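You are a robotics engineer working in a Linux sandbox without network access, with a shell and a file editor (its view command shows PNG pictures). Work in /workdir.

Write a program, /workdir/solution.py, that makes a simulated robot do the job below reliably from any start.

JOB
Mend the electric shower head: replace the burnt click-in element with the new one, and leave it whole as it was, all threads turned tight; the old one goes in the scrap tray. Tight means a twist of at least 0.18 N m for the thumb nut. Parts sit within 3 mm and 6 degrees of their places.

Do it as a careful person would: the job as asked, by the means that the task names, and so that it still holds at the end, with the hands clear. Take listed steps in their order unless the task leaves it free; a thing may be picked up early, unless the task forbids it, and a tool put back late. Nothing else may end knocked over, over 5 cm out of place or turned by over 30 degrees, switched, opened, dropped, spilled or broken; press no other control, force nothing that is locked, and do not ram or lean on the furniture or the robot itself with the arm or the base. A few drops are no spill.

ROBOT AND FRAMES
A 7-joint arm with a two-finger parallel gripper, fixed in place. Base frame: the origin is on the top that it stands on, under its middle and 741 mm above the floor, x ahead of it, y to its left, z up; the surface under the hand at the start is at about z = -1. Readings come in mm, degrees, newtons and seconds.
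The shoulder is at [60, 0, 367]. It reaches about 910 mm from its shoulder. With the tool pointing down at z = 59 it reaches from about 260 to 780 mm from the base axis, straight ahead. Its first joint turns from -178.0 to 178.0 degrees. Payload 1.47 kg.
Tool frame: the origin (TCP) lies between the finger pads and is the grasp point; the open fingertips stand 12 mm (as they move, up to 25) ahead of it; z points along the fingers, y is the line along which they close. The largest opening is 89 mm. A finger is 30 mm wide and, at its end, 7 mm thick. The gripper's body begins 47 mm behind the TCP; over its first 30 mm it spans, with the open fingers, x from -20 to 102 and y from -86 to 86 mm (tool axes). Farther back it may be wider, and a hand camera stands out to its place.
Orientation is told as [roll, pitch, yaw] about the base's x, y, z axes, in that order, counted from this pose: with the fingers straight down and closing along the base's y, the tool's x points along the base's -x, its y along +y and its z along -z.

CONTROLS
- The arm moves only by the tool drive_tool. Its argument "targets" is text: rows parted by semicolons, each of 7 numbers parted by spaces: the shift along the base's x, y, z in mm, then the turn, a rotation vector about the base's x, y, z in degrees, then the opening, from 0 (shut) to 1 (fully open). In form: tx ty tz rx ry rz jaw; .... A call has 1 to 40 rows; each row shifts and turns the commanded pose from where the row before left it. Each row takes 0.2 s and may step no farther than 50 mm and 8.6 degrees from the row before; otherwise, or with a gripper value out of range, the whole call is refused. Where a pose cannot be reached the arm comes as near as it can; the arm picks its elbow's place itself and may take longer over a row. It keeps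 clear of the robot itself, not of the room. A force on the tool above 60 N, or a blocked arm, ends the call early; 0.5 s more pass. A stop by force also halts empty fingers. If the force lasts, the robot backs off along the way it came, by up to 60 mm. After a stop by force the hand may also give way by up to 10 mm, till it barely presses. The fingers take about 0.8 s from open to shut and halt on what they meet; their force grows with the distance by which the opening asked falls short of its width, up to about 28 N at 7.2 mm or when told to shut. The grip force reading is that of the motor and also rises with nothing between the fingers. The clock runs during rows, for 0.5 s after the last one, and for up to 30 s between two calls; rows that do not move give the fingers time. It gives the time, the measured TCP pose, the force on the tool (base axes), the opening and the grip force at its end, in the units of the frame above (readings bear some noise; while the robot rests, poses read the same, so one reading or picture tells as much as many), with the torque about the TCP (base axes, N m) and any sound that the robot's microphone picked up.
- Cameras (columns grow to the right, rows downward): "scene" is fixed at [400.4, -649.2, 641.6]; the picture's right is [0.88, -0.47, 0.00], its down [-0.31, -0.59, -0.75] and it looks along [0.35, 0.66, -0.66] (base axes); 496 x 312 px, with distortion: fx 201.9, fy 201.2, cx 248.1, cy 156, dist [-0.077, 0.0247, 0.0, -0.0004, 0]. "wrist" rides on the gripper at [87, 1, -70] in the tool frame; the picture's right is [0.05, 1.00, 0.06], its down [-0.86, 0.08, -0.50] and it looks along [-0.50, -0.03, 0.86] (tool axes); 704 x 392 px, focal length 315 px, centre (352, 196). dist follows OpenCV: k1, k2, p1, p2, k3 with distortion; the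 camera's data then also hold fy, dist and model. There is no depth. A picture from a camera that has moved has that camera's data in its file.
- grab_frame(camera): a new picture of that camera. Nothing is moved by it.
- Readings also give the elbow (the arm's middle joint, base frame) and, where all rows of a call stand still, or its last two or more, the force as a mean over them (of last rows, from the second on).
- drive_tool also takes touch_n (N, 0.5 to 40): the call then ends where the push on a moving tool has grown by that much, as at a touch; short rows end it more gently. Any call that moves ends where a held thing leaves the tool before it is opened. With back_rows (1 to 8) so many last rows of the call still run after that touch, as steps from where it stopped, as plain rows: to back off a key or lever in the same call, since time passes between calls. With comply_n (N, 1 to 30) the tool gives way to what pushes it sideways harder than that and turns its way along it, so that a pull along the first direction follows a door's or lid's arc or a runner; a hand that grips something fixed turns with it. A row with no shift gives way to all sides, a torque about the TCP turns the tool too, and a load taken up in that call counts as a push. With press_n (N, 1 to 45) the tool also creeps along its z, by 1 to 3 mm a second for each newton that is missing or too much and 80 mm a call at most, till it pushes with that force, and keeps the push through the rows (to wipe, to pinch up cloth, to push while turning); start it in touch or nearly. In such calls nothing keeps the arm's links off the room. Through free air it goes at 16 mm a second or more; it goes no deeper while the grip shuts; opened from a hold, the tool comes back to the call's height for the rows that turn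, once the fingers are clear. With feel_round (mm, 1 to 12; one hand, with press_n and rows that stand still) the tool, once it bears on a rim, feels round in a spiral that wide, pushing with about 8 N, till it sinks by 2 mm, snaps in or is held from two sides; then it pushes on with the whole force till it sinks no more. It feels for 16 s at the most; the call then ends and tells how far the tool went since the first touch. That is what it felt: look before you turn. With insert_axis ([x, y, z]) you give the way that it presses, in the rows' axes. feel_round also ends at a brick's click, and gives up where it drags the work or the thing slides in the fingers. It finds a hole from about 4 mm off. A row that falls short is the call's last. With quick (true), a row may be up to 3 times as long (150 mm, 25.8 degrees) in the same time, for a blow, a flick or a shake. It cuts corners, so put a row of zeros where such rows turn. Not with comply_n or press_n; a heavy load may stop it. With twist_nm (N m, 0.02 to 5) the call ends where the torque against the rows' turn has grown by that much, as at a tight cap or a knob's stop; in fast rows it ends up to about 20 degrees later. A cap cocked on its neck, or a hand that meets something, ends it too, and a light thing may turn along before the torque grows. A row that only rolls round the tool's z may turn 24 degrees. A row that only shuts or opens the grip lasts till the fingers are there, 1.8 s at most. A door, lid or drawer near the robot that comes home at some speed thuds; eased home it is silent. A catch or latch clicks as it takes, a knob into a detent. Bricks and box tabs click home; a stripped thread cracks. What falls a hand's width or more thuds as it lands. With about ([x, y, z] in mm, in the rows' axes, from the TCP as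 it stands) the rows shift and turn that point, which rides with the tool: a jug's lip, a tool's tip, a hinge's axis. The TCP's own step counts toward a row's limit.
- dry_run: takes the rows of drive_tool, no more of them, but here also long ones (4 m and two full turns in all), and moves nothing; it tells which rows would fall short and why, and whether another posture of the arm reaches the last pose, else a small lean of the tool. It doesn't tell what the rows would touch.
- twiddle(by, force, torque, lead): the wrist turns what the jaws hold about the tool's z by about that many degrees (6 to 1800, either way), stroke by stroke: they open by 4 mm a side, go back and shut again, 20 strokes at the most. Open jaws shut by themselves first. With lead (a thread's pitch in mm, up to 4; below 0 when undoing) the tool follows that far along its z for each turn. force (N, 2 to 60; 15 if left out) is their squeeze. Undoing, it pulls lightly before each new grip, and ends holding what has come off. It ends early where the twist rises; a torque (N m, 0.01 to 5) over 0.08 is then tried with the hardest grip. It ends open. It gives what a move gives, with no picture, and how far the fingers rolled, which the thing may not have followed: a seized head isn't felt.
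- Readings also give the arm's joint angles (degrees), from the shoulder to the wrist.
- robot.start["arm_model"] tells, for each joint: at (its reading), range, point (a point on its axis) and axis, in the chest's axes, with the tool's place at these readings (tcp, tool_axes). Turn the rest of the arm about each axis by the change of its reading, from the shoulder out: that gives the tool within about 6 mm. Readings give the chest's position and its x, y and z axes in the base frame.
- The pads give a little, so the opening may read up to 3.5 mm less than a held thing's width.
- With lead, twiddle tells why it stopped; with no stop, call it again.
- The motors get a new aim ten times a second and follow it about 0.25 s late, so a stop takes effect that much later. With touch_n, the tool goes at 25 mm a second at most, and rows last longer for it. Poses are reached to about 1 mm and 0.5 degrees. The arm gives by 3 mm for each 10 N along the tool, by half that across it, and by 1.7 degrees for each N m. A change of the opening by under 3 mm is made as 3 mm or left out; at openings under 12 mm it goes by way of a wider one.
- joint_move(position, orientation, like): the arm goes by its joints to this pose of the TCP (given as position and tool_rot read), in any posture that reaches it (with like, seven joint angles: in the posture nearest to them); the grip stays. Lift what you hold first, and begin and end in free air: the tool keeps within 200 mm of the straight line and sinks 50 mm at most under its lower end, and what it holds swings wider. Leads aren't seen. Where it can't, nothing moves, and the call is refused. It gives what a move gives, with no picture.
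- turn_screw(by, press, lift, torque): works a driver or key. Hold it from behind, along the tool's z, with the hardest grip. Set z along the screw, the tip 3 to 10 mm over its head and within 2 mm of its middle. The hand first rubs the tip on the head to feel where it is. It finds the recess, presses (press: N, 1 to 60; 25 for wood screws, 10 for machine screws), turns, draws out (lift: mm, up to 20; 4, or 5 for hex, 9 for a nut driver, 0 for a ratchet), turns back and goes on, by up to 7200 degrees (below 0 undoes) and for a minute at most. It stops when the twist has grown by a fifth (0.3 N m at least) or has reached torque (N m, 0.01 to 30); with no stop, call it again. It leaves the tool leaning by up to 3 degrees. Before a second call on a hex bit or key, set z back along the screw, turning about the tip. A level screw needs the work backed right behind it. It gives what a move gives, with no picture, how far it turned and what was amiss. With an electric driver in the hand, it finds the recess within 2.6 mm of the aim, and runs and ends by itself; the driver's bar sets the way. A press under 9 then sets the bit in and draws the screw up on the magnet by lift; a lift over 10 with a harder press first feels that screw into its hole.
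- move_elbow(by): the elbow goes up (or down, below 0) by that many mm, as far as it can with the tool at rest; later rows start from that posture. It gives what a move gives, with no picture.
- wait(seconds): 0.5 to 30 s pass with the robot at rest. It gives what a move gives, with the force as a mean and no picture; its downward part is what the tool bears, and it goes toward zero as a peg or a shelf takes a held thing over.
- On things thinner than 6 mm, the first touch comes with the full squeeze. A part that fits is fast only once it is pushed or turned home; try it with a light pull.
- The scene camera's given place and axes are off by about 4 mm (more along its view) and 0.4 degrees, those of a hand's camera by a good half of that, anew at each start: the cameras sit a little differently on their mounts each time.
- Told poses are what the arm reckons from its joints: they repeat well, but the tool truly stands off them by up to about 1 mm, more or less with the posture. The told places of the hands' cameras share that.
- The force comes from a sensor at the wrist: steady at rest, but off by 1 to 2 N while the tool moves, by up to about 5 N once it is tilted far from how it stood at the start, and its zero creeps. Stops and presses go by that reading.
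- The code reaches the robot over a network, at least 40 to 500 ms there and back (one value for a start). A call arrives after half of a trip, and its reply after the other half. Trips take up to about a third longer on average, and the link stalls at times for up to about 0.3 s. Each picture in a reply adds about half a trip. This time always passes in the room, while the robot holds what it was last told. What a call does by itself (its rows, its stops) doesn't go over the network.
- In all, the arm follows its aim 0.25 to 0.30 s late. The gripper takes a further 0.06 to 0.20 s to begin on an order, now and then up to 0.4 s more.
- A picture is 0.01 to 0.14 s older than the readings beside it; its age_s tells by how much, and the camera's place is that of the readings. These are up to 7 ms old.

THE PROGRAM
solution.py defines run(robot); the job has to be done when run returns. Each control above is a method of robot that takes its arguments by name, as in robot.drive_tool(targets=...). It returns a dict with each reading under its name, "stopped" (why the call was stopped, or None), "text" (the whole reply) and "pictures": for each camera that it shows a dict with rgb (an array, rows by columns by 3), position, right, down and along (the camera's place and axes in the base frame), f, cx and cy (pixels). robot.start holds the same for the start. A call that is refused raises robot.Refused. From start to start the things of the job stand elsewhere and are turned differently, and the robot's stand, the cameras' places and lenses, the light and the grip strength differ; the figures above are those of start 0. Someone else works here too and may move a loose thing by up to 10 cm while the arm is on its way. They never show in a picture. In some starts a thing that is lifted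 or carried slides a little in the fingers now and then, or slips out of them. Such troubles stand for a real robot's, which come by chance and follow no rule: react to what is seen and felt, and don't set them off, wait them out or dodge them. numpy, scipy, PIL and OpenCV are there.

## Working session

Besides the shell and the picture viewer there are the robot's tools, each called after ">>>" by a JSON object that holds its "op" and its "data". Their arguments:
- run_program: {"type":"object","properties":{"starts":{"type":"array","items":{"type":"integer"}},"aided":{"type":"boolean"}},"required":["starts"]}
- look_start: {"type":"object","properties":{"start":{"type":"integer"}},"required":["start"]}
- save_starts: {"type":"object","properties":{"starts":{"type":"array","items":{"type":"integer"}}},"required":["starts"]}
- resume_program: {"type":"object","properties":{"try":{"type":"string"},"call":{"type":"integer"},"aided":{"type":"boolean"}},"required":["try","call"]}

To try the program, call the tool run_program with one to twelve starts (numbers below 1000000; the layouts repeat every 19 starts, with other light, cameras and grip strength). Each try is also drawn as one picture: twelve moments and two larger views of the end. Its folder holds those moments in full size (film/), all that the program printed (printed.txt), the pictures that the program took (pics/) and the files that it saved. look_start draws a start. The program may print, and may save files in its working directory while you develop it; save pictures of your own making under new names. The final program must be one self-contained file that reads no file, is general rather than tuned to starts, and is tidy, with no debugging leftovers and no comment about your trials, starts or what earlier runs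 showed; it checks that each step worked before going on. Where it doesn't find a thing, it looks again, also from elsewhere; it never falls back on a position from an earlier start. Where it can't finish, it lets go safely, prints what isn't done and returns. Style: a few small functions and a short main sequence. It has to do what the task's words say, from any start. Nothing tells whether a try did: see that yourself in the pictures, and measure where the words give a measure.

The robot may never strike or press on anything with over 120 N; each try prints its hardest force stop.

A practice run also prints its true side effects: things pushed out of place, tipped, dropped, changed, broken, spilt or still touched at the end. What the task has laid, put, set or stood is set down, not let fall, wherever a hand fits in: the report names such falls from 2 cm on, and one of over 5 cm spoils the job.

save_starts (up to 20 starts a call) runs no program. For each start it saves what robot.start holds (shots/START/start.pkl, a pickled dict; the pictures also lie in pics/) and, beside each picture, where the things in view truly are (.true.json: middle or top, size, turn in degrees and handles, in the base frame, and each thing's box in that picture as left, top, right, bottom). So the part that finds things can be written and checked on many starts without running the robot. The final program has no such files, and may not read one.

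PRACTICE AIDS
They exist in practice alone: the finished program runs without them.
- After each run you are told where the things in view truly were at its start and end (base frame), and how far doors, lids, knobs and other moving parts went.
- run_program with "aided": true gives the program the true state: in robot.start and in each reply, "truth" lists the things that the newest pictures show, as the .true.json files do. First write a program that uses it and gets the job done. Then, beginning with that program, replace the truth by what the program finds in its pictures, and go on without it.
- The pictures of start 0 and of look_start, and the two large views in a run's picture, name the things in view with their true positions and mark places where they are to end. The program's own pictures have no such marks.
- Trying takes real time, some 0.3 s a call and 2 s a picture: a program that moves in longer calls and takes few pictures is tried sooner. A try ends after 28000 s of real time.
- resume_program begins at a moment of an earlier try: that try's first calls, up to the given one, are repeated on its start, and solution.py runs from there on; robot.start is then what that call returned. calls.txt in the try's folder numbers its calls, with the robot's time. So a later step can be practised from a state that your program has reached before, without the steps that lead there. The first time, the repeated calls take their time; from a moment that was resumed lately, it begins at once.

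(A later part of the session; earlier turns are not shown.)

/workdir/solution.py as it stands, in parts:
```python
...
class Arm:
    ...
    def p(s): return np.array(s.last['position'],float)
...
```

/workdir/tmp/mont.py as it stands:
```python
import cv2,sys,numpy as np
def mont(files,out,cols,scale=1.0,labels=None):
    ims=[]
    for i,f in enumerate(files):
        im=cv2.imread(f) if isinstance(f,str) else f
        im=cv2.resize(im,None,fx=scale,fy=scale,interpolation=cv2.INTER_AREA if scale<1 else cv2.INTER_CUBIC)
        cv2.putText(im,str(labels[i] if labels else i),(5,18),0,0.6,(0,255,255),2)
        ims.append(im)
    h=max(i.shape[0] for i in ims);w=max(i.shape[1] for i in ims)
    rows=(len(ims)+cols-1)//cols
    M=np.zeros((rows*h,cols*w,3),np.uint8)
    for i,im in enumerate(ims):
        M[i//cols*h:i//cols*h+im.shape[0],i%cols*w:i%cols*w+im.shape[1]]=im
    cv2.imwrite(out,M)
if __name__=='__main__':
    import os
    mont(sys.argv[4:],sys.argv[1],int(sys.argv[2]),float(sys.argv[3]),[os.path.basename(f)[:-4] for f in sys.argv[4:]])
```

```bash
cd /workdir/runs/006_start0/; head -34 printed.txt | cut -c1-220; cd /workdir; python3 -c "
import json,pickle,numpy as np
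for i in [0,19,1,20,2,21,3,22,4,23,7,26,45,10,29,48,13,32,51]:
    d=pickle.load(open(f'shots/{i}/start.pkl','rb'))
    o={}
    for c in ['scene','wrist']:
        for t in json.load(open(f'shots/{i}/pics/000_{c}.true.json'))['things']:
            if 'centre' in t: o[t['name']]=([int(v) for v in t['centre']],int(t['yaw']),int(t['size'][0]),t['tilt'])
    print(i,[int(v) for v in d['position']],*[o.get(k) for k in ('spray plate','new element','scrap tray','leaflet')])
"
```

```text
  err [-0.1  0.4 -0.1]  err [ 0.  -0.6 -0.2]  err [ 0.  -0.4 -0.3]
  err [-0.1 -0.2  0.9]  err [ 0.6  0.2 -0.3]  err [ 0.3  0.2 -0.3]
  err [-0.8  0.3 -0.2]  err [ 0.7 -0.6 -0.1]  err [-0.8  0.8  0.2]
  err [ 0.2 -0.3  0.1]  err [0.8 0.5 0.1]  err [-0.3 -0.8 -0.2]
look t 23.9 p [429.6, 200.0, 192.2] rot [0.0, 20.0, -151.5] F [0.1, 0.2, 0.3] T [-0.04, 0.03, -0.01] w 88.8 g 0.0 j3 11.7 j7 -2.8 stop  
look t 25.9 p [480.5, 227.6, 189.2] rot [0.0, -20.3, -151.8] F [-0.2, -0.5, -0.1] T [0.08, -0.04, -0.01] w 88.8 g 0.1 j3 5.9 j7 2.1 stop  
  err [ 0.8  0.  -0.7]
turned t 35.2 p [366.7, 237.1, 127.2] rot [0.0, 0.1, -10.4] F [-1.5, -0.8, 3.2] T [-0.01, 0.02, -0.01] w 25.2 g 27.4 j3 33.3 j7 -122.8 stop  
pull t 35.9 p [366.7, 237.1, 127.2] rot [0.0, 0.1, -10.4] F [0.9, 0.8, -3.0] T [0.0, 0.0, 0.02] w 25.2 g 27.6 j3 33.2 j7 -122.8 stop  
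turned t 42.9 p [366.3, 237.1, 128.2] rot [0.0, 0.1, -10.2] F [-2.8, -0.3, 3.4] T [-0.01, -0.02, 0.01] w 25.2 g 28.2 j3 33.8 j7 -123.2 stop  
pull t 43.6 p [366.3, 237.1, 128.2] rot [0.0, 0.1, -10.4] F [-1.7, 2.2, -2.2] T [-0.02, -0.07, 0.01] w 25.2 g 27.1 j3 33.7 j7 -123.0 stop  
turned t 50.7 p [366.9, 236.9, 129.0] rot [0.2, 0.2, -10.3] F [-2.7, -0.5, 3.7] T [-0.01, 0.01, -0.01] w 25.2 g 26.6 j3 33.9 j7 -123.7 stop  
pull t 51.5 p [366.8, 236.9, 129.0] rot [0.2, 0.1, -10.6] F [0.5, 0.8, -2.8] T [-0.01, -0.05, 0.02] w 25.2 g 26.9 j3 33.8 j7 -123.3 stop  
turned t 58.4 p [367.1, 237.0, 129.5] rot [0.0, 0.0, -10.2] F [0.2, -0.2, 0.1] T [-0.04, 0.02, 0.01] w 25.2 g 24.7 j3 33.5 j7 -123.4 stop  
pull t 59.2 p [367.1, 236.9, 129.5] rot [0.0, -0.1, -10.4] F [1.2, 0.9, -3.3] T [-0.02, 0.01, 0.01] w 25.2 g 24.9 j3 33.5 j7 -123.2 stop  
turned t 66.1 p [366.9, 237.2, 130.2] rot [-0.1, 0.2, -10.4] F [-0.3, -0.2, 0.2] T [-0.03, -0.01, 0.0] w 25.2 g 21.8 j3 33.4 j7 -123.7 stop  
pull t 66.8 p [366.9, 237.2, 130.3] rot [-0.1, 0.2, -10.5] F [1.2, 1.0, -3.2] T [-0.04, 0.0, 0.02] w 25.2 g 22.0 j3 33.3 j7 -123.6 stop  
turned t 73.8 p [366.7, 236.9, 131.6] rot [0.0, 0.1, -10.3] F [-3.4, -0.5, 5.2] T [0.01, -0.02, -0.01] w 24.8 g 21.7 j3 33.6 j7 -124.0 stop  
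pull t 74.5 p [366.7, 236.9, 131.6] rot [0.1, 0.1, -10.4] F [-2.5, 1.0, 1.3] T [0.03, -0.03, 0.02] w 24.8 g 22.2 j3 33.5 j7 -123.9 stop  
    thumb nut [475.0, 124.0, 108.0] [25.0, 25.0, 20.0] 142.0 0 [98.0, 118.0]
    thumb nut [518.0, 274.0, 108.0] [25.0, 25.0, 20.0] 14.0 0 [97.0, 118.0]
    thumb nut [367.0, 237.0, 112.0] [25.0, 25.0, 20.0] 10.0 0 [102.0, 123.0]
lift t 75.7 p [366.6, 236.9, 131.6] rot [0.2, 0.0, -10.5] F [-0.5, 0.7, 0.1] T [-0.04, 0.02, 0.01] w 24.8 g 21.8 j3 33.6 j7 -124.0 stop stopped in row 3: the force on the tool changed by as much a 
put t 80.1 p [382.7, 225.5, 131.4] rot [-0.5, 4.0, -36.9] F [-0.5, 0.5, 0.2] T [0.02, -0.04, 0.04] w 23.6 g 15.4 j3 31.2 j7 -107.3 stop stopped in row 2: the force on the tool changed by as much a 
  err [-1.7 -0.4 19.2]
turned t 90.4 p [472.9, 122.7, 145.6] rot [-0.2, -0.2, 62.9] F [0.1, -0.1, -0.1] T [0.02, 0.0, 0.0] w 17.6 g 0.0 j3 94.2 j7 -175.1 stop  
pull t 91.2 p [473.0, 122.6, 147.1] rot [-0.2, -0.1, 62.9] F [0.0, 0.0, 0.0] T [0.01, 0.0, -0.01] w 17.6 g 0.0 j3 94.3 j7 -175.1 stop  
turned t 98.5 p [473.0, 122.2, 146.5] rot [0.2, 0.1, 63.2] F [-0.1, 0.0, -0.2] T [0.01, -0.02, 0.0] w 17.6 g 0.1 j3 94.4 j7 -175.5 stop  
pull t 99.3 p [473.0, 122.2, 147.8] rot [0.2, 0.1, 62.9] F [-0.1, 0.0, -0.2] T [0.0, -0.01, 0.0] w 17.6 g 0.0 j3 94.5 j7 -175.2 stop  
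turned t 106.4 p [473.3, 122.0, 147.7] rot [0.2, 0.2, 63.4] F [0.0, 0.0, -0.4] T [0.0, 0.01, -0.01] w 17.6 g 0.1 j3 94.6 j7 -175.8 stop  
pull t 107.2 p [473.5, 122.5, 148.9] rot [0.1, 0.2, 63.2] F [-0.1, 0.0, -0.3] T [0.01, -0.02, -0.01] w 17.6 g 0.2 j3 94.7 j7 -175.5 stop  
turned t 114.3 p [473.4, 122.0, 148.2] rot [0.2, 0.2, 63.4] F [-0.2, 0.2, -0.3] T [-0.03, -0.03, 0.0] w 17.6 g 0.0 j3 94.7 j7 -175.8 stop  
pull t 115.1 p [473.3, 122.3, 149.4] rot [0.2, 0.2, 63.2] F [0.0, -0.1, -0.1] T [0.01, 0.0, -0.01] w 17.6 g 0.0 j3 94.9 j7 -175.5 stop  
turned t 122.3 p [473.6, 122.8, 149.2] rot [0.1, 0.2, 63.2] F [-0.2, 0.0, -0.1] T [0.0, -0.02, 0.0] w 17.6 g 0.0 j3 94.8 j7 -175.5 stop  
0 [315, 415, 338] ([458, 193, 113], 14, 186, 0) ([572, -3, 12], -66, 28, 94) ([270, 131, 14], 17, 119, 0) ([485, 507, 129], 20, 410, 0)
19 [324, 316, 324] ([458, 193, 113], 14, 186, 0) ([571, -1, 12], -66, 28, 94) ([270, 131, 14], 17, 119, 0) ([485, 507, 129], 20, 410, 0)
1 [281, 326, 350] ([457, 274, 109], 14, 195, 0) ([586, 232, 5], 19, 30, 94) ([290, 219, 5], 95, 113, 0) ([297, 505, 119], 15, 404, 0)
20 [382, 82, 398] ([457, 274, 109], 14, 195, 0) ([571, 227, 5], 18, 30, 94) ([290, 219, 5], 95, 113, 0) None
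2 [261, 369, 397] ([426, 252, 115], 9, 206, 0) ([604, 306, 6], 29, 31, 94) ([266, 329, 7], -2, 116, 0) ([362, 584, 128], 2, 430, 0)
21 [461, -44, 413] ([426, 252, 115], 9, 206, 0) ([604, 306, 6], 29, 31, 94) None None
3 [287, -395, 326] ([199, -395, 111], -87, 198, 0) ([181, -527, 5], 147, 30, 94) ([206, -120, 5], -79, 113, 0) ([493, -436, 131], -99, 441, 0)
22 [-17, -439, 384] ([199, -395, 111], -87, 198, 0) ([179, -526, 5], 147, 30, 94) None None
4 [167, -453, 401] ([452, -238, 121], 170, 203, 0) ([247, -161, 13], 120, 31, 94) None ([429, -561, 136], 176, 434, 0)
23 [290, -345, 326] ([452, -238, 121], 170, 203, 0) ([249, -165, 13], 120, 31, 94) None ([429, -561, 136], 176, 434, 0)
7 [445, 126, 318] ([594, 172, 118], 0, 201, 0) ([813, 331, 11], -37, 31, 94) ([369, 166, 11], -158, 120, 0) ([504, 488, 140], -2, 452, 0)
26 [438, -158, 391] ([594, 172, 118], 0, 201, 0) ([811, 333, 11], -37, 31, 94) None None
45 [380, -91, 419] ([594, 172, 118], 0, 201, 0) ([814, 331, 11], -37, 31, 94) None None
10 [368, 276, 384] ([575, 106, 119], -5, 198, 0) ([865, 132, 14], -135, 30, 94) ([385, 214, 15], 51, 111, 0) None
29 [429, 317, 331] ([575, 106, 119], -5, 198, 0) ([864, 131, 14], -135, 30, 94) ([385, 214, 15], 51, 111, 0) ([701, 419, 123], 0, 390, 0)
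48 [357, 396, 401] ([575, 106, 119], -5, 198, 0) ([861, 128, 14], -135, 30, 94) ([385, 214, 15], 51, 111, 0) None
13 [195, 399, 361] ([515, 354, 113], 13, 192, 0) ([770, 415, 10], 57, 29, 94) ([321, 287, 11], 111, 113, 0) ([338, 623, 133], 10, 433, 0)
32 [364, -32, 416] ([515, 354, 113], 13, 192, 0) ([764, 406, 10], 57, 29, 94) None None
51 [333, 317, 322] ([515, 354, 113], 13, 192, 0) ([763, 405, 10], 57, 29, 94) ([321, 287, 11], 111, 113, 0) ([338, 622, 133], 10, 433, 0)
```

```bash
cd /workdir; cat > dev/hand.py <<'E'
import cv2
import numpy as np
from scipy import ndimage, optimize
from scipy.spatial import cKDTree
from scipy.spatial.transform import Rotation

UP = np.array([0.0, 0.0, 1.0])
SHOULDER = np.array([60.0, 0.0, 367.0])
FINGERS_DOWN = np.diag([-1.0, 1.0, -1.0])
FULL_OPENING = 88.8


class Trouble(Exception):
    """A step did not work."""


def turn(vector):
    return Rotation.from_rotvec(vector, degrees=True).as_matrix()


def turn_vector(matrix):
    return Rotation.from_matrix(matrix).as_rotvec(degrees=True)


def wrap(angle, period=360.0):
    return (angle + period / 2) % period - period / 2


def level(angle):
    """Level unit vector(s) at that angle from the base's x."""
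    a = np.radians(angle)
    return np.stack([np.cos(a), np.sin(a), 0 * a], -1)


def heading(vector):
    return np.degrees(np.arctan2(vector[1], vector[0]))


def unit(vector):
    return vector / np.linalg.norm(vector, axis=-1, keepdims=True)


def at(place, z):
    return np.array([place[0], place[1], z])


def apart(a, b):
    return np.hypot(a[0] - b[0], a[1] - b[1])


def swing(a, b):
    """The shortest rotation vector that takes direction a to b."""
    cross = np.cross(a, b)
    size = np.linalg.norm(cross)
    return cross / max(size, 1e-9) * np.degrees(np.arctan2(size, a @ b))


def downward(yaw):
    return turn(yaw * UP) @ FINGERS_DOWN


def easy_yaw(place):
    """The yaw at which the last joint is in the middle of its range."""
    return heading(at(place, 0) - SHOULDER) + 180


def tip_length(opening):
    """How far the fingertips stand ahead of the TCP."""
    return np.interp(opening, [0, 10, 25, 40, 55, 70, 89], [24.6, 25.2, 25.5, 24.7, 22.6, 19.1, 13.0])


def to_polar(place, axes):
    lean = swing(-UP, axes[:, 2])
    yaw = heading(-(turn(-lean) @ axes)[:, 0])
    return np.array([heading(place - SHOULDER), apart(place, SHOULDER), place[2],
                     wrap(yaw - easy_yaw(place)), lean[0], lean[1]])


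def from_polar(q):
    place = at(SHOULDER + q[1] * level(q[0]), q[2])
    return place, turn([q[4], q[5], 0]) @ downward(q[0] + 180 + q[3])


class Hand:
    """Moves the tool and keeps track of the pose that it was last told."""

    def __init__(self, robot):
        self.robot = robot
        self.now = robot.start
        self.aim, self.aim_axes = self.place, self.axes
        self.opening = self.width

    place = property(lambda self: np.array(self.now["position"], float))
    force = property(lambda self: np.array(self.now.get("mean force", self.now["wrist_force"]), float))
    torque = property(lambda self: np.array(self.now["wrist_torque"], float))
    width = property(lambda self: self.now["width"])

    @property
    def axes(self):
        return Rotation.from_euler("xyz", self.now["tool_rot"], degrees=True).as_matrix() @ FINGERS_DOWN

    def drive(self, rows, **options):
        """Runs rows of (shift, turn, opening in mm); returns why they were stopped, if they were."""
        rows = np.round(np.array(rows, float), 3)
        text = "; ".join(" ".join(f"{v:.3f}" for v in (*r[:6], np.clip(r[6] / FULL_OPENING, 0, 1))) for r in rows)
        self.now = self.robot.drive_tool(targets=text, **options)
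        self.opening = rows[-1, 6]
        shift = rows[:, :3].sum(0)
        stopped = self.now["stopped"] or ("out of reach" if "out of reach" in self.now["text"] else None)
        if stopped and "touch_n" in options and not rows[:, 3:6].any() and "row's line" in stopped:
            self.aim = self.aim + unit(shift) * (unit(shift) @ (self.place - self.aim))
        elif stopped or "press_n" in options or "comply_n" in options:
            self.aim, self.aim_axes = self.place, self.axes
        else:
            self.aim = self.aim + shift
            for row in rows:
                self.aim_axes = turn(row[3:6]) @ self.aim_axes
        return stopped

    def still(self, opening=None):
        return [0, 0, 0, 0, 0, 0, self.opening if opening is None else opening]

    def grip(self, opening):
        self.drive([self.still(opening)])

    def line(self, place, step=20.0, **options):
        """A straight move that keeps the tool's axes."""
        shift = place - self.aim
        n = int(np.clip(np.ceil(np.linalg.norm(shift) / step), 1, 40))
        return self.drive([[*shift / n, 0, 0, 0, self.opening]] * n, **options)

    def rise(self, by, step=20.0, **options):
        return self.line(self.aim + by * UP, step, **options)

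    def rows_to(self, place, axes, opening):
        a, b = to_polar(self.aim, self.aim_axes), to_polar(place, axes)
        for n in range(1, 120):
            poses = [from_polar(a + (b - a) * k / n) for k in range(n + 1)]
            rows = np.array([[*p1 - p0, *turn_vector(r1 @ r0.T), opening]
                             for (p0, r0), (p1, r1) in zip(poses, poses[1:])])
            if np.linalg.norm(rows[:, :3], axis=1).max() < 40 and np.linalg.norm(rows[:, 3:6], axis=1).max() < 8.4:
                return rows

    def go(self, place, axes=None, opening=None):
        """A move through free air, on an arc round the robot."""
        axes = self.aim_axes if axes is None else axes
        rows = self.rows_to(np.array(place, float), axes, self.opening if opening is None else opening)
        for first in range(0, len(rows), 40):
            stopped = self.drive(rows[first:first + 40])
            if stopped:
                raise Trouble(stopped)
        miss = self.place - self.aim
        share = 1.0 if np.linalg.norm(miss) > 1.5 else 0.2
        self.aim = self.aim + share * miss
        miss = turn_vector(self.axes @ self.aim_axes.T)
        self.aim_axes = turn(miss * (1.0 if np.linalg.norm(miss) > 0.7 else 0.2)) @ self.aim_axes
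E
cat > dev/dbg.py <<'E'

import pickle
def show(h,tag=''):
    r=h.now
    print(tag,'t',r['time'],'p',r['position'],'d',(h.place-h.aim).round(1),'rot',r['tool_rot'],'F',r['wrist_force'],'T',r['wrist_torque'],'w',r['width'],'g',r['gripper_force'],'j3',r['joint angles'][2],'j7',r['joint angles'][6],(r['stopped'] or '')[:50],r.get('heard',''))
NPIC=[0]
def pic(h,tag,*names):
    r=h.robot.grab_frame(camera='wrist'); p=dict(r['pictures']['wrist']); p['tool']=(h.place,h.axes); p['width']=h.width; p['truth']=r.get('truth')
    NPIC[0]+=1
    pickle.dump(p,open('v%03d_%s.pkl'%(NPIC[0],tag),'wb'))
    for t in r.get('truth') or []:
        if any(n in t['name'] for n in names): print('     ',tag,*t.values())
    return r.get('truth')
E
cat > dev/e1.py <<'E'
def look(h,target,yaw,pitch,dist,tag,*names):
    R=turn(pitch*level(yaw+90))@downward(yaw); c=np.array(target)-R@np.array([-0.5,0,0.866])*dist
    h.go(c-R@np.array([87,1,-70.]),R); return pic(h,tag,*names)
C=np.array([453.3,211.6,0]); Y=194
def move(h,name,z,op,pk,zp,zc=165):
    h.go(at(C,zc),downward(Y),op); pic(h,name+'_above',name)
    h.go(at(C,z+15)); 
    if h.line(at(C,z),4,touch_n=4): show(h,'blocked'); raise Trouble()
    h.grip(0); show(h,name); pic(h,name+'_gripped',name)
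    if h.rise(25,4,touch_n=15): show(h,'stuck'); raise Trouble()
    h.line(at(C,zc)); pic(h,name+'_lifted',name)
    h.go(at(pk,zc)); h.go(at(pk,zp)); h.rise(-25,2,touch_n=2); show(h,'put'); h.grip(op); h.rise(35); pic(h,name+'_parked',name)
    look(h,at(pk,zp-35),Y,-35,140,name+'_side'); h.go(at(pk,170),downward(Y))
def run(robot):
    h=Hand(robot)
    h.go(at(C,330)); h.go(at(C,260),downward(Y))
    for n,pk in zip([(367,237),(475,124),(518,274)],[(600,80),(660,110),(600,150)]):
        y0=easy_yaw(n)-132
        h.go(at(n,180),downward(y0),40); h.go(at(n,127))
        for k in range(14):
            h.drive([h.still(0),[0,0,1,0,0,0,0]]+[[0,0,0,0,0,24,0]]*11)
            z=h.place[2]
            if k>4:
                h.line(at(h.aim,z+2.5)); show(h,'pull %d %.1f'%(k,z))
                if h.place[2]>z+1.5: break
            h.drive([[0,0,z-h.aim[2],0,0,0,0],h.still(34)]+[[0,0,0,0,0,-24,34]]*11)
        pic(h,'nut_off','nut')
        if h.rise(12,3,touch_n=8): raise Trouble()
        h.rise(40); pic(h,'nut_lifted')
        h.go(at(pk,180),downward(Y)); h.go(at(pk,40)); h.rise(-20,2,touch_n=3); show(h,'put'); h.grip(45); h.rise(35); pic(h,'nut_parked'); h.go(at(pk,180))
    move(h,'plate',146,50,(400,-30),62,190)
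    move(h,'restrictor',131,45,(540,70),45)
    move(h,'strainer',122.5,55,(690,20),40)
    h.go(at(C,160),downward(Y),80); pic(h,'chamber')
    look(h,at(C,90),Y,20,170,'chamber'); look(h,at(C,90),Y,-25,170,'chamber','chamber')
    h.go(at(C,160),downward(Y),70)
E
cat dev/hand.py dev/dbg.py dev/e1.py > solution.py
cat > tmp/vm.py <<'E'
import sys,pickle,glob,os,cv2
sys.path.insert(0,'/workdir/tmp')
from mont import mont
# vm.py run cols scale crop patterns...
run,cols,sc,crop=sys.argv[1:5]
d=glob.glob(f'/workdir/runs/{run}*')[0]
fs=[f for p in sys.argv[5:] for f in sorted(glob.glob(f'{d}/**/v*{p}*.pkl',recursive=True))]
ims=[pickle.load(open(f,'rb'))['rgb'][:,:,::-1].copy() for f in fs]
if crop!='-':
    x0,y0,x1,y1=map(int,crop.split(',')); ims=[i[y0:y1,x0:x1].copy() for i in ims]
mont(ims,'/workdir/tmp/m1.png',int(cols),float(sc),[os.path.basename(f)[:-4] for f in fs])
E
```

```text
(no output)
```

>>> {"op": "run_program", "data": {"starts": [0], "aided": true}}

```text
start 0: the program crashed; ended at 293 s after 150 calls; force stops 0; side effects: none; picture: runs/008_start0/film.png
truly, at the start (base frame, mm): spray plate middle [458.0, 193.0, 113.0], turned 14.0 degrees; new element middle [572.0, -3.0, 12.0], turned -66.0 degrees; thumb nut middle [475.0, 124.0, 108.0], turned 142.0 degrees; thumb nut middle [518.0, 274.0, 108.0], turned 14.0 degrees; thumb nut middle [367.0, 237.0, 108.0], turned -135.0 degrees; scrap tray top [270.0, 131.0, 3.0], turned 17.0 degrees; leaflet middle [485.0, 507.0, 129.0], turned 20.0 degrees; scrap tray middle [270.0, 131.0, 14.0], turned 17.0 degrees
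truly, at the end (base frame, mm): heating chamber middle [453.0, 211.0, 68.0], turned 14.0 degrees; strainer disc middle [690.0, 19.0, 6.0], turned 10.0 degrees; flow restrictor middle [540.0, 69.0, 8.0], turned 14.0 degrees; spray plate middle [405.0, -49.0, 19.0], turned 14.0 degrees; new element middle [572.0, -3.0, 12.0], turned -66.0 degrees; thumb nut middle [659.0, 109.0, 10.0], turned -38.0 degrees; thumb nut middle [599.0, 149.0, 10.0], turned 80.0 degrees; thumb nut middle [600.0, 79.0, 10.0], turned 22.0 degrees; scrap tray top [270.0, 131.0, 3.0], turned 17.0 degrees; scrap tray middle [270.0, 131.0, 14.0], turned 17.0 degrees
-0.3, -0.2, 0.5] T [0.05, -0.15, -0.05] w 34.0 g 27.9 j3 -1.6 j7 -22.4 stopped in row 7: the force on the tool changed by 
      plate_parked spray plate [405.0, -49.0, 19.0] [186.0, 168.0, 40.0] 14.0 0 [-1.0, 39.0]
      restrictor_above flow restrictor [453.0, 211.0, 104.0] [30.0, 30.0, 18.0] 14.0 0 [95.0, 112.0]
restrictor t 259.4 p [453.2, 211.5, 130.4] d [-0.1 -0.1 -0.6] rot [0.1, -0.2, -166.0] F [-0.1, -0.2, 0.4] T [0.02, 0.0, 0.0] w 30.0 g 28.5 j3 7.6 j7 17.4  
      restrictor_gripped flow restrictor [453.0, 211.0, 104.0] [30.0, 30.0, 18.0] 14.0 0 [95.0, 113.0]
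      restrictor_lifted flow restrictor [453.0, 211.0, 138.0] [30.0, 30.0, 18.0] 14.0 0 [129.0, 147.0]
put t 267.2 p [540.2, 70.4, 34.8] d [0.1 0.4 0. ] rot [0.1, -0.2, -166.0] F [0.1, -0.2, 0.3] T [0.02, -0.01, -0.01] w 30.0 g 28.0 j3 1.1 j7 -4.1 stopped in row 7: the force on the tool changed by 
      restrictor_parked flow restrictor [540.0, 69.0, 8.0] [30.0, 30.0, 18.0] 14.0 0 [-1.0, 17.0]
      strainer_above strainer disc [453.0, 211.0, 98.0] [80.0, 80.0, 12.0] 14.0 0 [92.0, 104.0]
strainer t 277.9 p [453.0, 211.4, 122.3] d [-0.3 -0.2 -0.2] rot [-0.1, -0.2, -166.0] F [0.2, -0.3, 0.2] T [0.03, 0.02, 0.0] w 36.8 g 28.2 j3 7.6 j7 17.4  
      strainer_gripped strainer disc [453.0, 211.0, 98.0] [80.0, 80.0, 12.0] 14.0 0 [92.0, 104.0]
      strainer_lifted strainer disc [453.0, 211.0, 140.0] [80.0, 80.0, 12.0] 14.0 0 [134.0, 146.0]
put t 288.5 p [691.4, 19.6, 29.7] d [ 1.3 -0.4  0. ] rot [0.2, 0.1, -166.0] F [-0.2, -0.3, 0.1] T [0.05, -0.01, 0.0] w 36.8 g 26.9 j3 1.4 j7 -11.0 stopped in row 8: the force on the tool changed by 
      strainer_parked strainer disc [690.0, 19.0, 6.0] [80.0, 80.0, 12.0] 10.0 0 [-1.0, 12.0]
Traceback (most recent call last):
  File "solution.py", line 202, in run
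    move(h,'strainer',122.5,55,(690,20),40)
    ~~~~^^^^^^^^^^^^^^^^^^^^^^^^^^^^^^^^^^^
  File "solution.py", line 182, in move
    look(h,at(pk,zp-35),Y,-35,140,name+'_side'); h.go(at(pk,170),downward(Y))
    ~~~~^^^^^^^^^^^^^^^^^^^^^^^^^^^^^^^^^^^^^^^
  File "solution.py", line 172, in look
    h.go(c-R@np.array([87,1,-70.]),R); return pic(h,tag,*names)
    ~~~~^^^^^^^^^^^^^^^^^^^^^^^^^^^^^
  File "solution.py", line 151, in go
    raise Trouble(stopped)
<run_path>.Trouble: out of reach
```

```bash
cd /workdir; grep pull runs/008*/printed.txt | cut -c1-150; tail -3 runs/008*/calls.txt; ls runs/008* | head -8
python3 - <<'E'
s=open('dev/e1.py').read()
s=s[:s.index('def run')]+'''
def run(robot):
    h=Hand(robot)
    h.go(at((690,20),170),downward(Y))
    h.go(at(C,160),downward(Y),80); pic(h,'chamber')
    look(h,at(C,90),Y,20,170,'chamber'); look(h,at(C,90),Y,-25,170,'chamber','chamber')
    move(h,'chamber',100,68,(530,-110),80,200)
    h.go(at(C,160),downward(Y),80); pic(h,'disc')
    look(h,at(C,70),Y,20,190,'disc'); look(h,at(C,70),Y,-15,190,'disc','')
    h.go(at(C,160),downward(Y),70)
'''
open('dev/e1.py','w').write(s)
E
cat dev/hand.py dev/dbg.py dev/e1.py > solution.py
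```

```text
pull 5 130.5 t 49.8 p [366.6, 237.2, 130.6] d [-0.4  0.1 -2.4] rot [0.1, -0.1, -10.3] F [1.9, 1.3, -6.1] T [0.0, -0.03, 0.02] w 24.8 g 27.7 j3 24.7 j7
pull 6 131.0 t 57.6 p [367.1, 236.8, 131.0] d [ 0.1 -0.3 -2.5] rot [0.0, -0.2, -10.1] F [1.6, 1.3, -6.3] T [-0.01, -0.04, 0.01] w 24.4 g 28.2 j3 26.6 
pull 7 132.1 t 65.3 p [367.3, 237.3, 134.0] d [ 0.3  0.2 -0.6] rot [0.0, -0.2, -10.3] F [-0.1, 0.0, -0.3] T [0.01, -0.02, 0.0] w 24.8 g 28.1 j3 23.0 j
pull 5 131.7 t 124.5 p [473.6, 125.5, 131.7] d [-1.5  1.4 -2.5] rot [0.2, 0.2, -30.7] F [-1.2, 2.9, -5.0] T [0.12, -0.11, 0.0] w 25.2 g 28.2 j3 23.0 j
pull 6 132.9 t 132.4 p [474.5, 125.2, 132.9] d [-0.6  1.1 -2.5] rot [-0.1, 0.0, -31.0] F [1.7, 4.3, -7.6] T [-0.03, -0.01, -0.03] w 25.2 g 28.2 j3 23.
pull 7 133.8 t 140.2 p [474.5, 124.2, 136.7] d [-0.6  0.1  0.4] rot [0.1, 0.0, -31.2] F [-0.8, 0.8, -0.1] T [-0.07, -0.1, -0.01] w 25.2 g 27.8 j3 21.9
pull 5 131.9 t 197.9 p [517.6, 274.2, 131.9] d [-0.5  0.1 -2.5] rot [0.1, 0.0, -17.2] F [0.8, 1.9, -4.6] T [0.03, -0.08, 0.01] w 25.2 g 28.5 j3 35.3 j
pull 6 132.8 t 205.6 p [518.0, 274.3, 132.9] d [-0.1  0.2 -2.4] rot [0.3, -0.2, -17.0] F [1.4, 1.1, -5.1] T [0.05, -0.08, 0.02] w 24.8 g 28.0 j3 35.2 
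pull 7 134.2 t 213.3 p [517.7, 274.5, 134.2] d [-0.4  0.4 -2.5] rot [-0.2, 0.1, -17.0] F [1.3, 1.2, -5.0] T [0.02, -0.06, 0.01] w 24.4 g 28.0 j3 33.6 
pull 8 134.8 t 221.0 p [517.4, 274.1, 136.4] d [-0.7 -0.  -0.9] rot [0.0, 0.1, -17.1] F [-2.1, 1.5, -0.6] T [0.02, 0.05, -0.01] w 25.2 g 27.9 j3 34.4 
148 291.3 s drive_tool
149 291.4 s grab_frame
150 293.0 s drive_tool
calls.txt
film
film.png
pics
printed.txt
solution.py
v001_nut_off.pkl
v002_nut_lifted.pkl
```

>>> {"op": "resume_program", "data": {"try": "008_start0", "call": 150, "aided": true}}

```text
start 0: the program ran to its end; ended at 330 s after 32 calls; force stops 0; side effects: none; picture: runs/009_start0/film.png
truly, at the start (base frame, mm): spray plate middle [458.0, 193.0, 113.0], turned 14.0 degrees; new element middle [572.0, -3.0, 12.0], turned -66.0 degrees; thumb nut middle [475.0, 124.0, 108.0], turned 142.0 degrees; thumb nut middle [518.0, 274.0, 108.0], turned 14.0 degrees; thumb nut middle [367.0, 237.0, 108.0], turned -135.0 degrees; scrap tray top [270.0, 131.0, 3.0], turned 17.0 degrees; leaflet middle [485.0, 507.0, 129.0], turned 20.0 degrees; scrap tray middle [270.0, 131.0, 14.0], turned 17.0 degrees
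truly, at the end (base frame, mm): coil spacer middle [453.0, 211.0, 81.0], turned 14.0 degrees; heating chamber middle [530.0, -111.0, 34.0], turned 14.0 degrees; strainer disc middle [690.0, 19.0, 6.0], turned 10.0 degrees; flow restrictor middle [540.0, 69.0, 8.0], turned 14.0 degrees; spray plate middle [405.0, -49.0, 19.0], turned 14.0 degrees; new element middle [572.0, -3.0, 12.0], turned -66.0 degrees; thumb nut middle [659.0, 109.0, 10.0], turned -38.0 degrees; thumb nut middle [599.0, 149.0, 10.0], turned 80.0 degrees; thumb nut middle [600.0, 79.0, 10.0], turned 22.0 degrees; burnt click-in element middle [453.0, 211.0, 59.0], turned 14.0 degrees; scrap tray top [270.0, 131.0, 3.0], turned 17.0 degrees; scrap tray middle [270.0, 131.0, 14.0], turned 17.0 degrees; leaflet middle [485.0, 507.0, 129.0], turned 20.0 degrees
      chamber heating chamber [453.0, 211.0, 68.0] [54.0, 54.0, 70.0] 14.0 0 [33.0, 103.0]
      chamber_above heating chamber [453.0, 211.0, 68.0] [54.0, 54.0, 70.0] 14.0 0 [33.0, 103.0]
chamber t 305.6 p [453.3, 211.5, 99.8] d [-0.  -0.1 -0.2] rot [-0.2, 0.0, -165.9] F [-0.1, -0.5, 0.0] T [0.05, -0.02, 0.0] w 53.6 g 28.2 j3 8.8 j7 19.0  
      chamber_gripped heating chamber [453.0, 211.0, 68.0] [54.0, 54.0, 70.0] 14.0 0 [33.0, 103.0]
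      chamber_lifted heating chamber [453.0, 211.0, 168.0] [54.0, 54.0, 70.0] 14.0 0 [133.0, 202.0]
put t 316.7 p [530.0, -110.4, 66.2] d [ 0.  -0.3  0. ] rot [-0.2, 0.0, -165.9] F [-0.1, -0.2, 0.3] T [0.02, -0.02, 0.0] w 53.6 g 27.9 j3 -3.2 j7 -30.6 stopped in row 9: the force on the tool changed by 
      chamber_parked heating chamber [530.0, -111.0, 34.0] [54.0, 54.0, 70.0] 14.0 0 [-1.0, 69.0]
      disc coil spacer [453.0, 211.0, 81.0] [38.0, 38.0, 10.0] 14.0 0 [76.0, 86.0]
      disc flow restrictor [540.0, 69.0, 8.0] [30.0, 30.0, 18.0] 14.0 0 [-1.0, 17.0]
      disc spray plate [405.0, -49.0, 19.0] [186.0, 168.0, 40.0] 14.0 0 [-1.0, 39.0]
      disc new element [572.0, -3.0, 12.0] [28.0, 28.0, 50.0] -66.0 94 [-4.0, 28.0]
      disc thumb nut [659.0, 109.0, 10.0] [25.0, 25.0, 20.0] -38.0 0 [-1.0, 20.0]
      disc thumb nut [599.0, 149.0, 10.0] [25.0, 25.0, 20.0] 80.0 0 [-1.0, 20.0]
      disc thumb nut [600.0, 79.0, 10.0] [25.0, 25.0, 20.0] 22.0 0 [-1.0, 20.0]
      disc burnt click-in element [453.0, 211.0, 59.0] [28.0, 28.0, 50.0] 14.0 0 [34.0, 84.0]
      disc scrap tray [270.0, 131.0, 3.0] [113.0, 91.0] 17.0
      disc scrap tray [270.0, 131.0, 14.0] [119.0, 97.0, 29.0] 17.0 0 [-1.0, 28.0]
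      disc leaflet [485.0, 507.0, 129.0] [410.0, 188.0, 259.0] 20.0 0 [-1.0, 259.0]
```

```bash
cd /workdir; python3 tmp/vm.py 008 4 1.6 210,90,500,370 restrictor_above restrictor_lifted restrictor_parked restrictor_side strainer_above strainer_lifted strainer_parked 003_nut; cp tmp/m1.png tmp/m2.png;  python3 tmp/vm.py 009 4 1.6 210,90,500,370 002_ch 003_ch chamber_lifted chamber_parked chamber_side disc; python3 -c "
import cv2,numpy as np
cv2.imwrite('tmp/m1.png',np.vstack([cv2.imread('tmp/m2.png'),cv2.imread('tmp/m1.png')]))"; tail -1 runs/009*/calls.txt
```

```text
182 329.7 s drive_tool
```

View /workdir/tmp/m1.png

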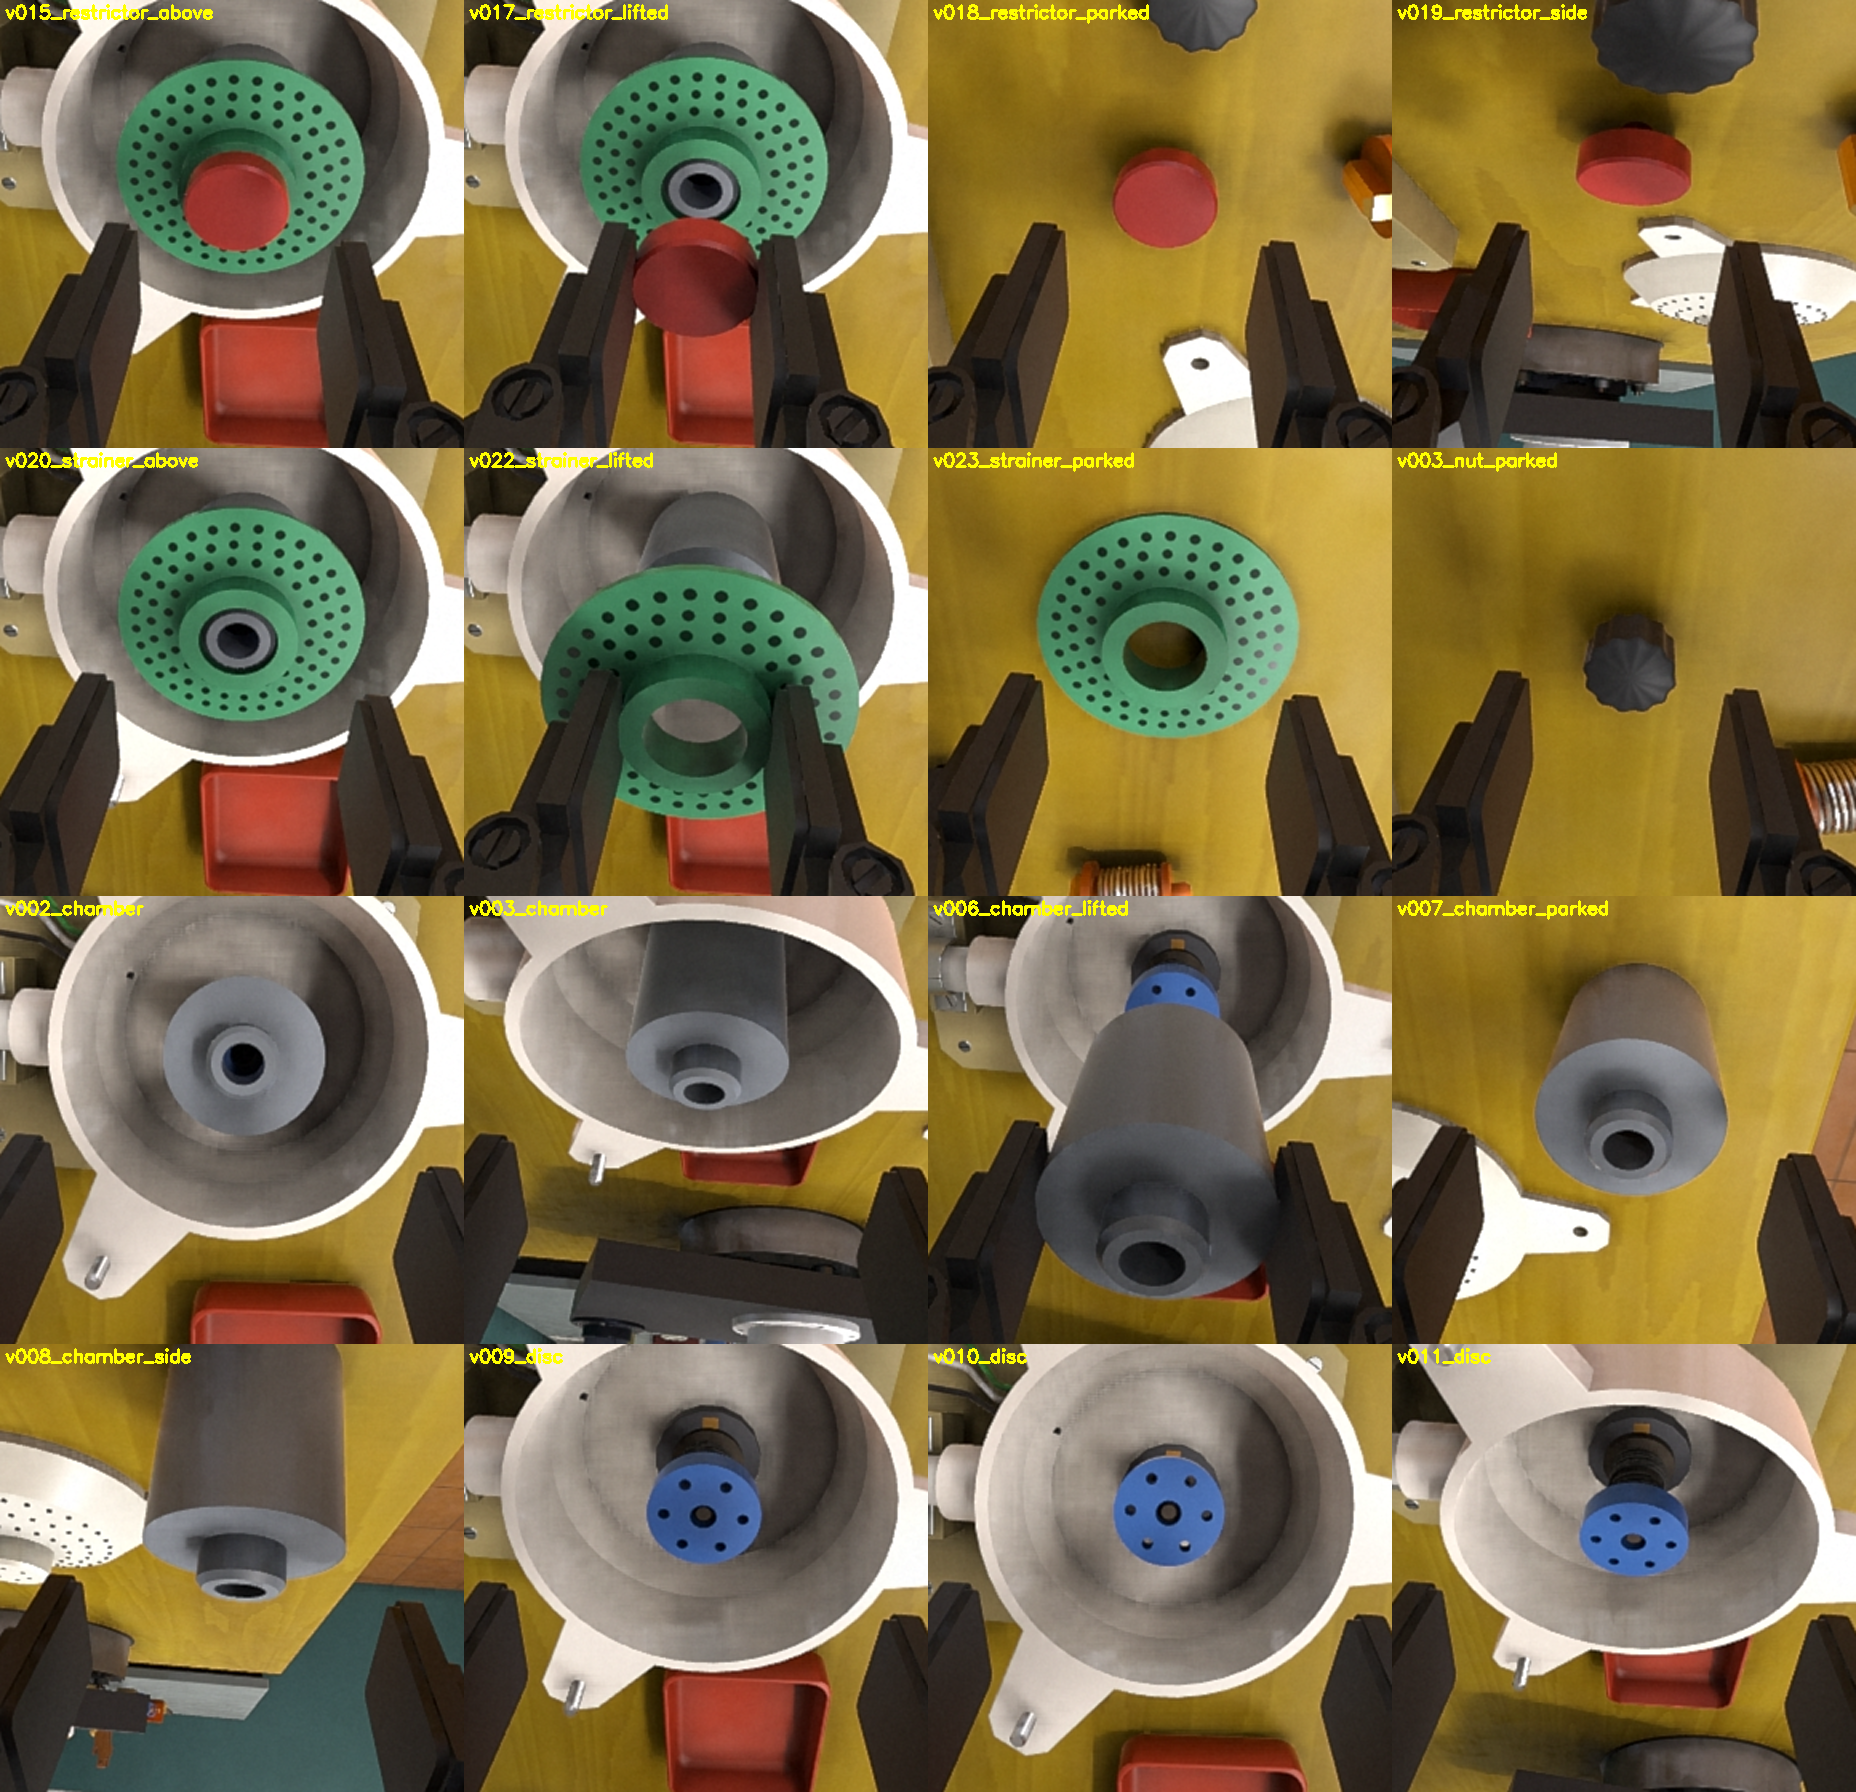

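```bash
cd /workdir; python3 - <<'E'
s=open('dev/e1.py').read()
s=s[:s.index('def run')]+'''
def run(robot):
    h=Hand(robot)
    move(h,'spacer',101,52,(330,-130),45,170)
    h.go(at(C,160),downward(Y),80); look(h,at(C,60),Y,-10,170,'old')
    h.go(at(C,150),downward(Y),40); h.go(at(C,110)); h.line(at(C,78),4,touch_n=4); show(h,'at old'); h.grip(0); show(h,'grip'); pic(h,'old_grip','burnt')
    for i in range(10):
        s=h.rise(2); show(h,'pull')
        if s: break
    pic(h,'old_pulled','burnt')
    h.line(at(C,170)); pic(h,'old_lift','burnt')
    h.go([280,131,170],downward(Y)); h.go([280,131,60]); h.rise(-25,2,touch_n=2); show(h,'tray'); h.grip(45); show(h,'open'); h.rise(60); pic(h,'tray','burnt'); h.rise(80)
    h.go(at(C,170),downward(Y),88)
    look(h,at(C,40),Y,30,190,'socket'); look(h,at(C,40),Y,0,175,'socket'); look(h,at(C,40),Y+90,10,175,'socket')
    h.go(at(C,200),downward(Y)); h.go([640,270,200])
    look(h,[640,270,10],Y,25,170,'block'); look(h,[640,270,10],Y,0,150,'block');  look(h,[640,270,10],Y-90,-20,170,'block')
    h.go([640,270,200],downward(Y)); h.go([572,-3,200])
    for y,p in ((114,-30),(114,10),(160,0),(204,25),(204,-30),(294,-30)):
        look(h,[572,-3,12],y,p,160,'new','new')
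    h.go([572,-3,200],downward(Y))
'''
open('dev/e1.py','w').write(s)
E
sed -i 's/(330,-130)/(690,180)/' dev/e1.py
cat dev/hand.py dev/dbg.py dev/e1.py > solution.py
```

```text
(no output)
```

>>> {"op": "resume_program", "data": {"try": "009_start0", "call": 182, "aided": true}}

```text
start 0: the program crashed; ended at 348 s after 16 calls; force stops 0; side effects: none; picture: runs/010_start0/film.png
truly, at the start (base frame, mm): spray plate middle [458.0, 193.0, 113.0], turned 14.0 degrees; new element middle [572.0, -3.0, 12.0], turned -66.0 degrees; thumb nut middle [475.0, 124.0, 108.0], turned 142.0 degrees; thumb nut middle [518.0, 274.0, 108.0], turned 14.0 degrees; thumb nut middle [367.0, 237.0, 108.0], turned -135.0 degrees; scrap tray top [270.0, 131.0, 3.0], turned 17.0 degrees; leaflet middle [485.0, 507.0, 129.0], turned 20.0 degrees; scrap tray middle [270.0, 131.0, 14.0], turned 17.0 degrees
truly, at the end (base frame, mm): coil spacer middle [691.0, 180.0, 4.0], turned 14.0 degrees; heating chamber middle [530.0, -111.0, 34.0], turned 14.0 degrees; strainer disc middle [690.0, 19.0, 6.0], turned 10.0 degrees; flow restrictor middle [540.0, 69.0, 8.0], turned 14.0 degrees; spray plate middle [405.0, -49.0, 19.0], turned 14.0 degrees; new element middle [572.0, -3.0, 12.0], turned -66.0 degrees; thumb nut middle [659.0, 109.0, 10.0], turned -38.0 degrees; thumb nut middle [599.0, 149.0, 10.0], turned 80.0 degrees; thumb nut middle [600.0, 79.0, 10.0], turned 22.0 degrees; burnt click-in element middle [453.0, 211.0, 59.0], turned 14.0 degrees; scrap tray top [270.0, 131.0, 3.0], turned 17.0 degrees; leaflet middle [485.0, 507.0, 129.0], turned 20.0 degrees; scrap tray middle [270.0, 131.0, 14.0], turned 17.0 degrees
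      spacer_above coil spacer [453.0, 211.0, 81.0] [38.0, 38.0, 10.0] 14.0 0 [76.0, 86.0]
spacer t 335.2 p [452.3, 211.5, 100.2] d [-1.  -0.1 -0.8] rot [0.0, -0.2, -166.1] F [-0.1, -0.2, 0.1] T [0.03, -0.01, 0.0] w 38.0 g 27.6 j3 6.4 j7 18.2  
      spacer_gripped coil spacer [453.0, 211.0, 81.0] [38.0, 38.0, 10.0] 14.0 0 [76.0, 86.0]
      spacer_lifted coil spacer [454.0, 211.0, 150.0] [38.0, 38.0, 10.0] 14.0 0 [145.0, 155.0]
put t 345.0 p [689.9, 179.9, 23.9] d [ 0.  -0.1  0. ] rot [0.0, 0.0, -166.1] F [-0.1, -0.4, 0.1] T [0.05, -0.03, -0.01] w 38.0 g 27.9 j3 3.3 j7 4.2 stopped in row 13: the force on the tool changed b 
      spacer_parked coil spacer [691.0, 180.0, 4.0] [38.0, 38.0, 10.0] 14.0 0 [-1.0, 9.0]
Traceback (most recent call last):
  File "solution.py", line 187, in run
    move(h,'spacer',101,52,(690,180),45,170)
    ~~~~^^^^^^^^^^^^^^^^^^^^^^^^^^^^^^^^^^^^
  File "solution.py", line 182, in move
    look(h,at(pk,zp-35),Y,-35,140,name+'_side'); h.go(at(pk,170),downward(Y))
    ~~~~^^^^^^^^^^^^^^^^^^^^^^^^^^^^^^^^^^^^^^^
  File "solution.py", line 172, in look
    h.go(c-R@np.array([87,1,-70.]),R); return pic(h,tag,*names)
    ~~~~^^^^^^^^^^^^^^^^^^^^^^^^^^^^^
  File "solution.py", line 151, in go
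    raise Trouble(stopped)
<run_path>.Trouble: out of reach
```

```bash
cd /workdir; sed -i "s/    move(h,'spacer'.*/    h.go([690,180,170],downward(Y))/; s/Y-90,-20,170/Y-90,-10,170/" dev/e1.py; cat dev/hand.py dev/dbg.py dev/e1.py > solution.py; tail -1 runs/010*/calls.txt
```

```text
198 348.4 s drive_tool
```

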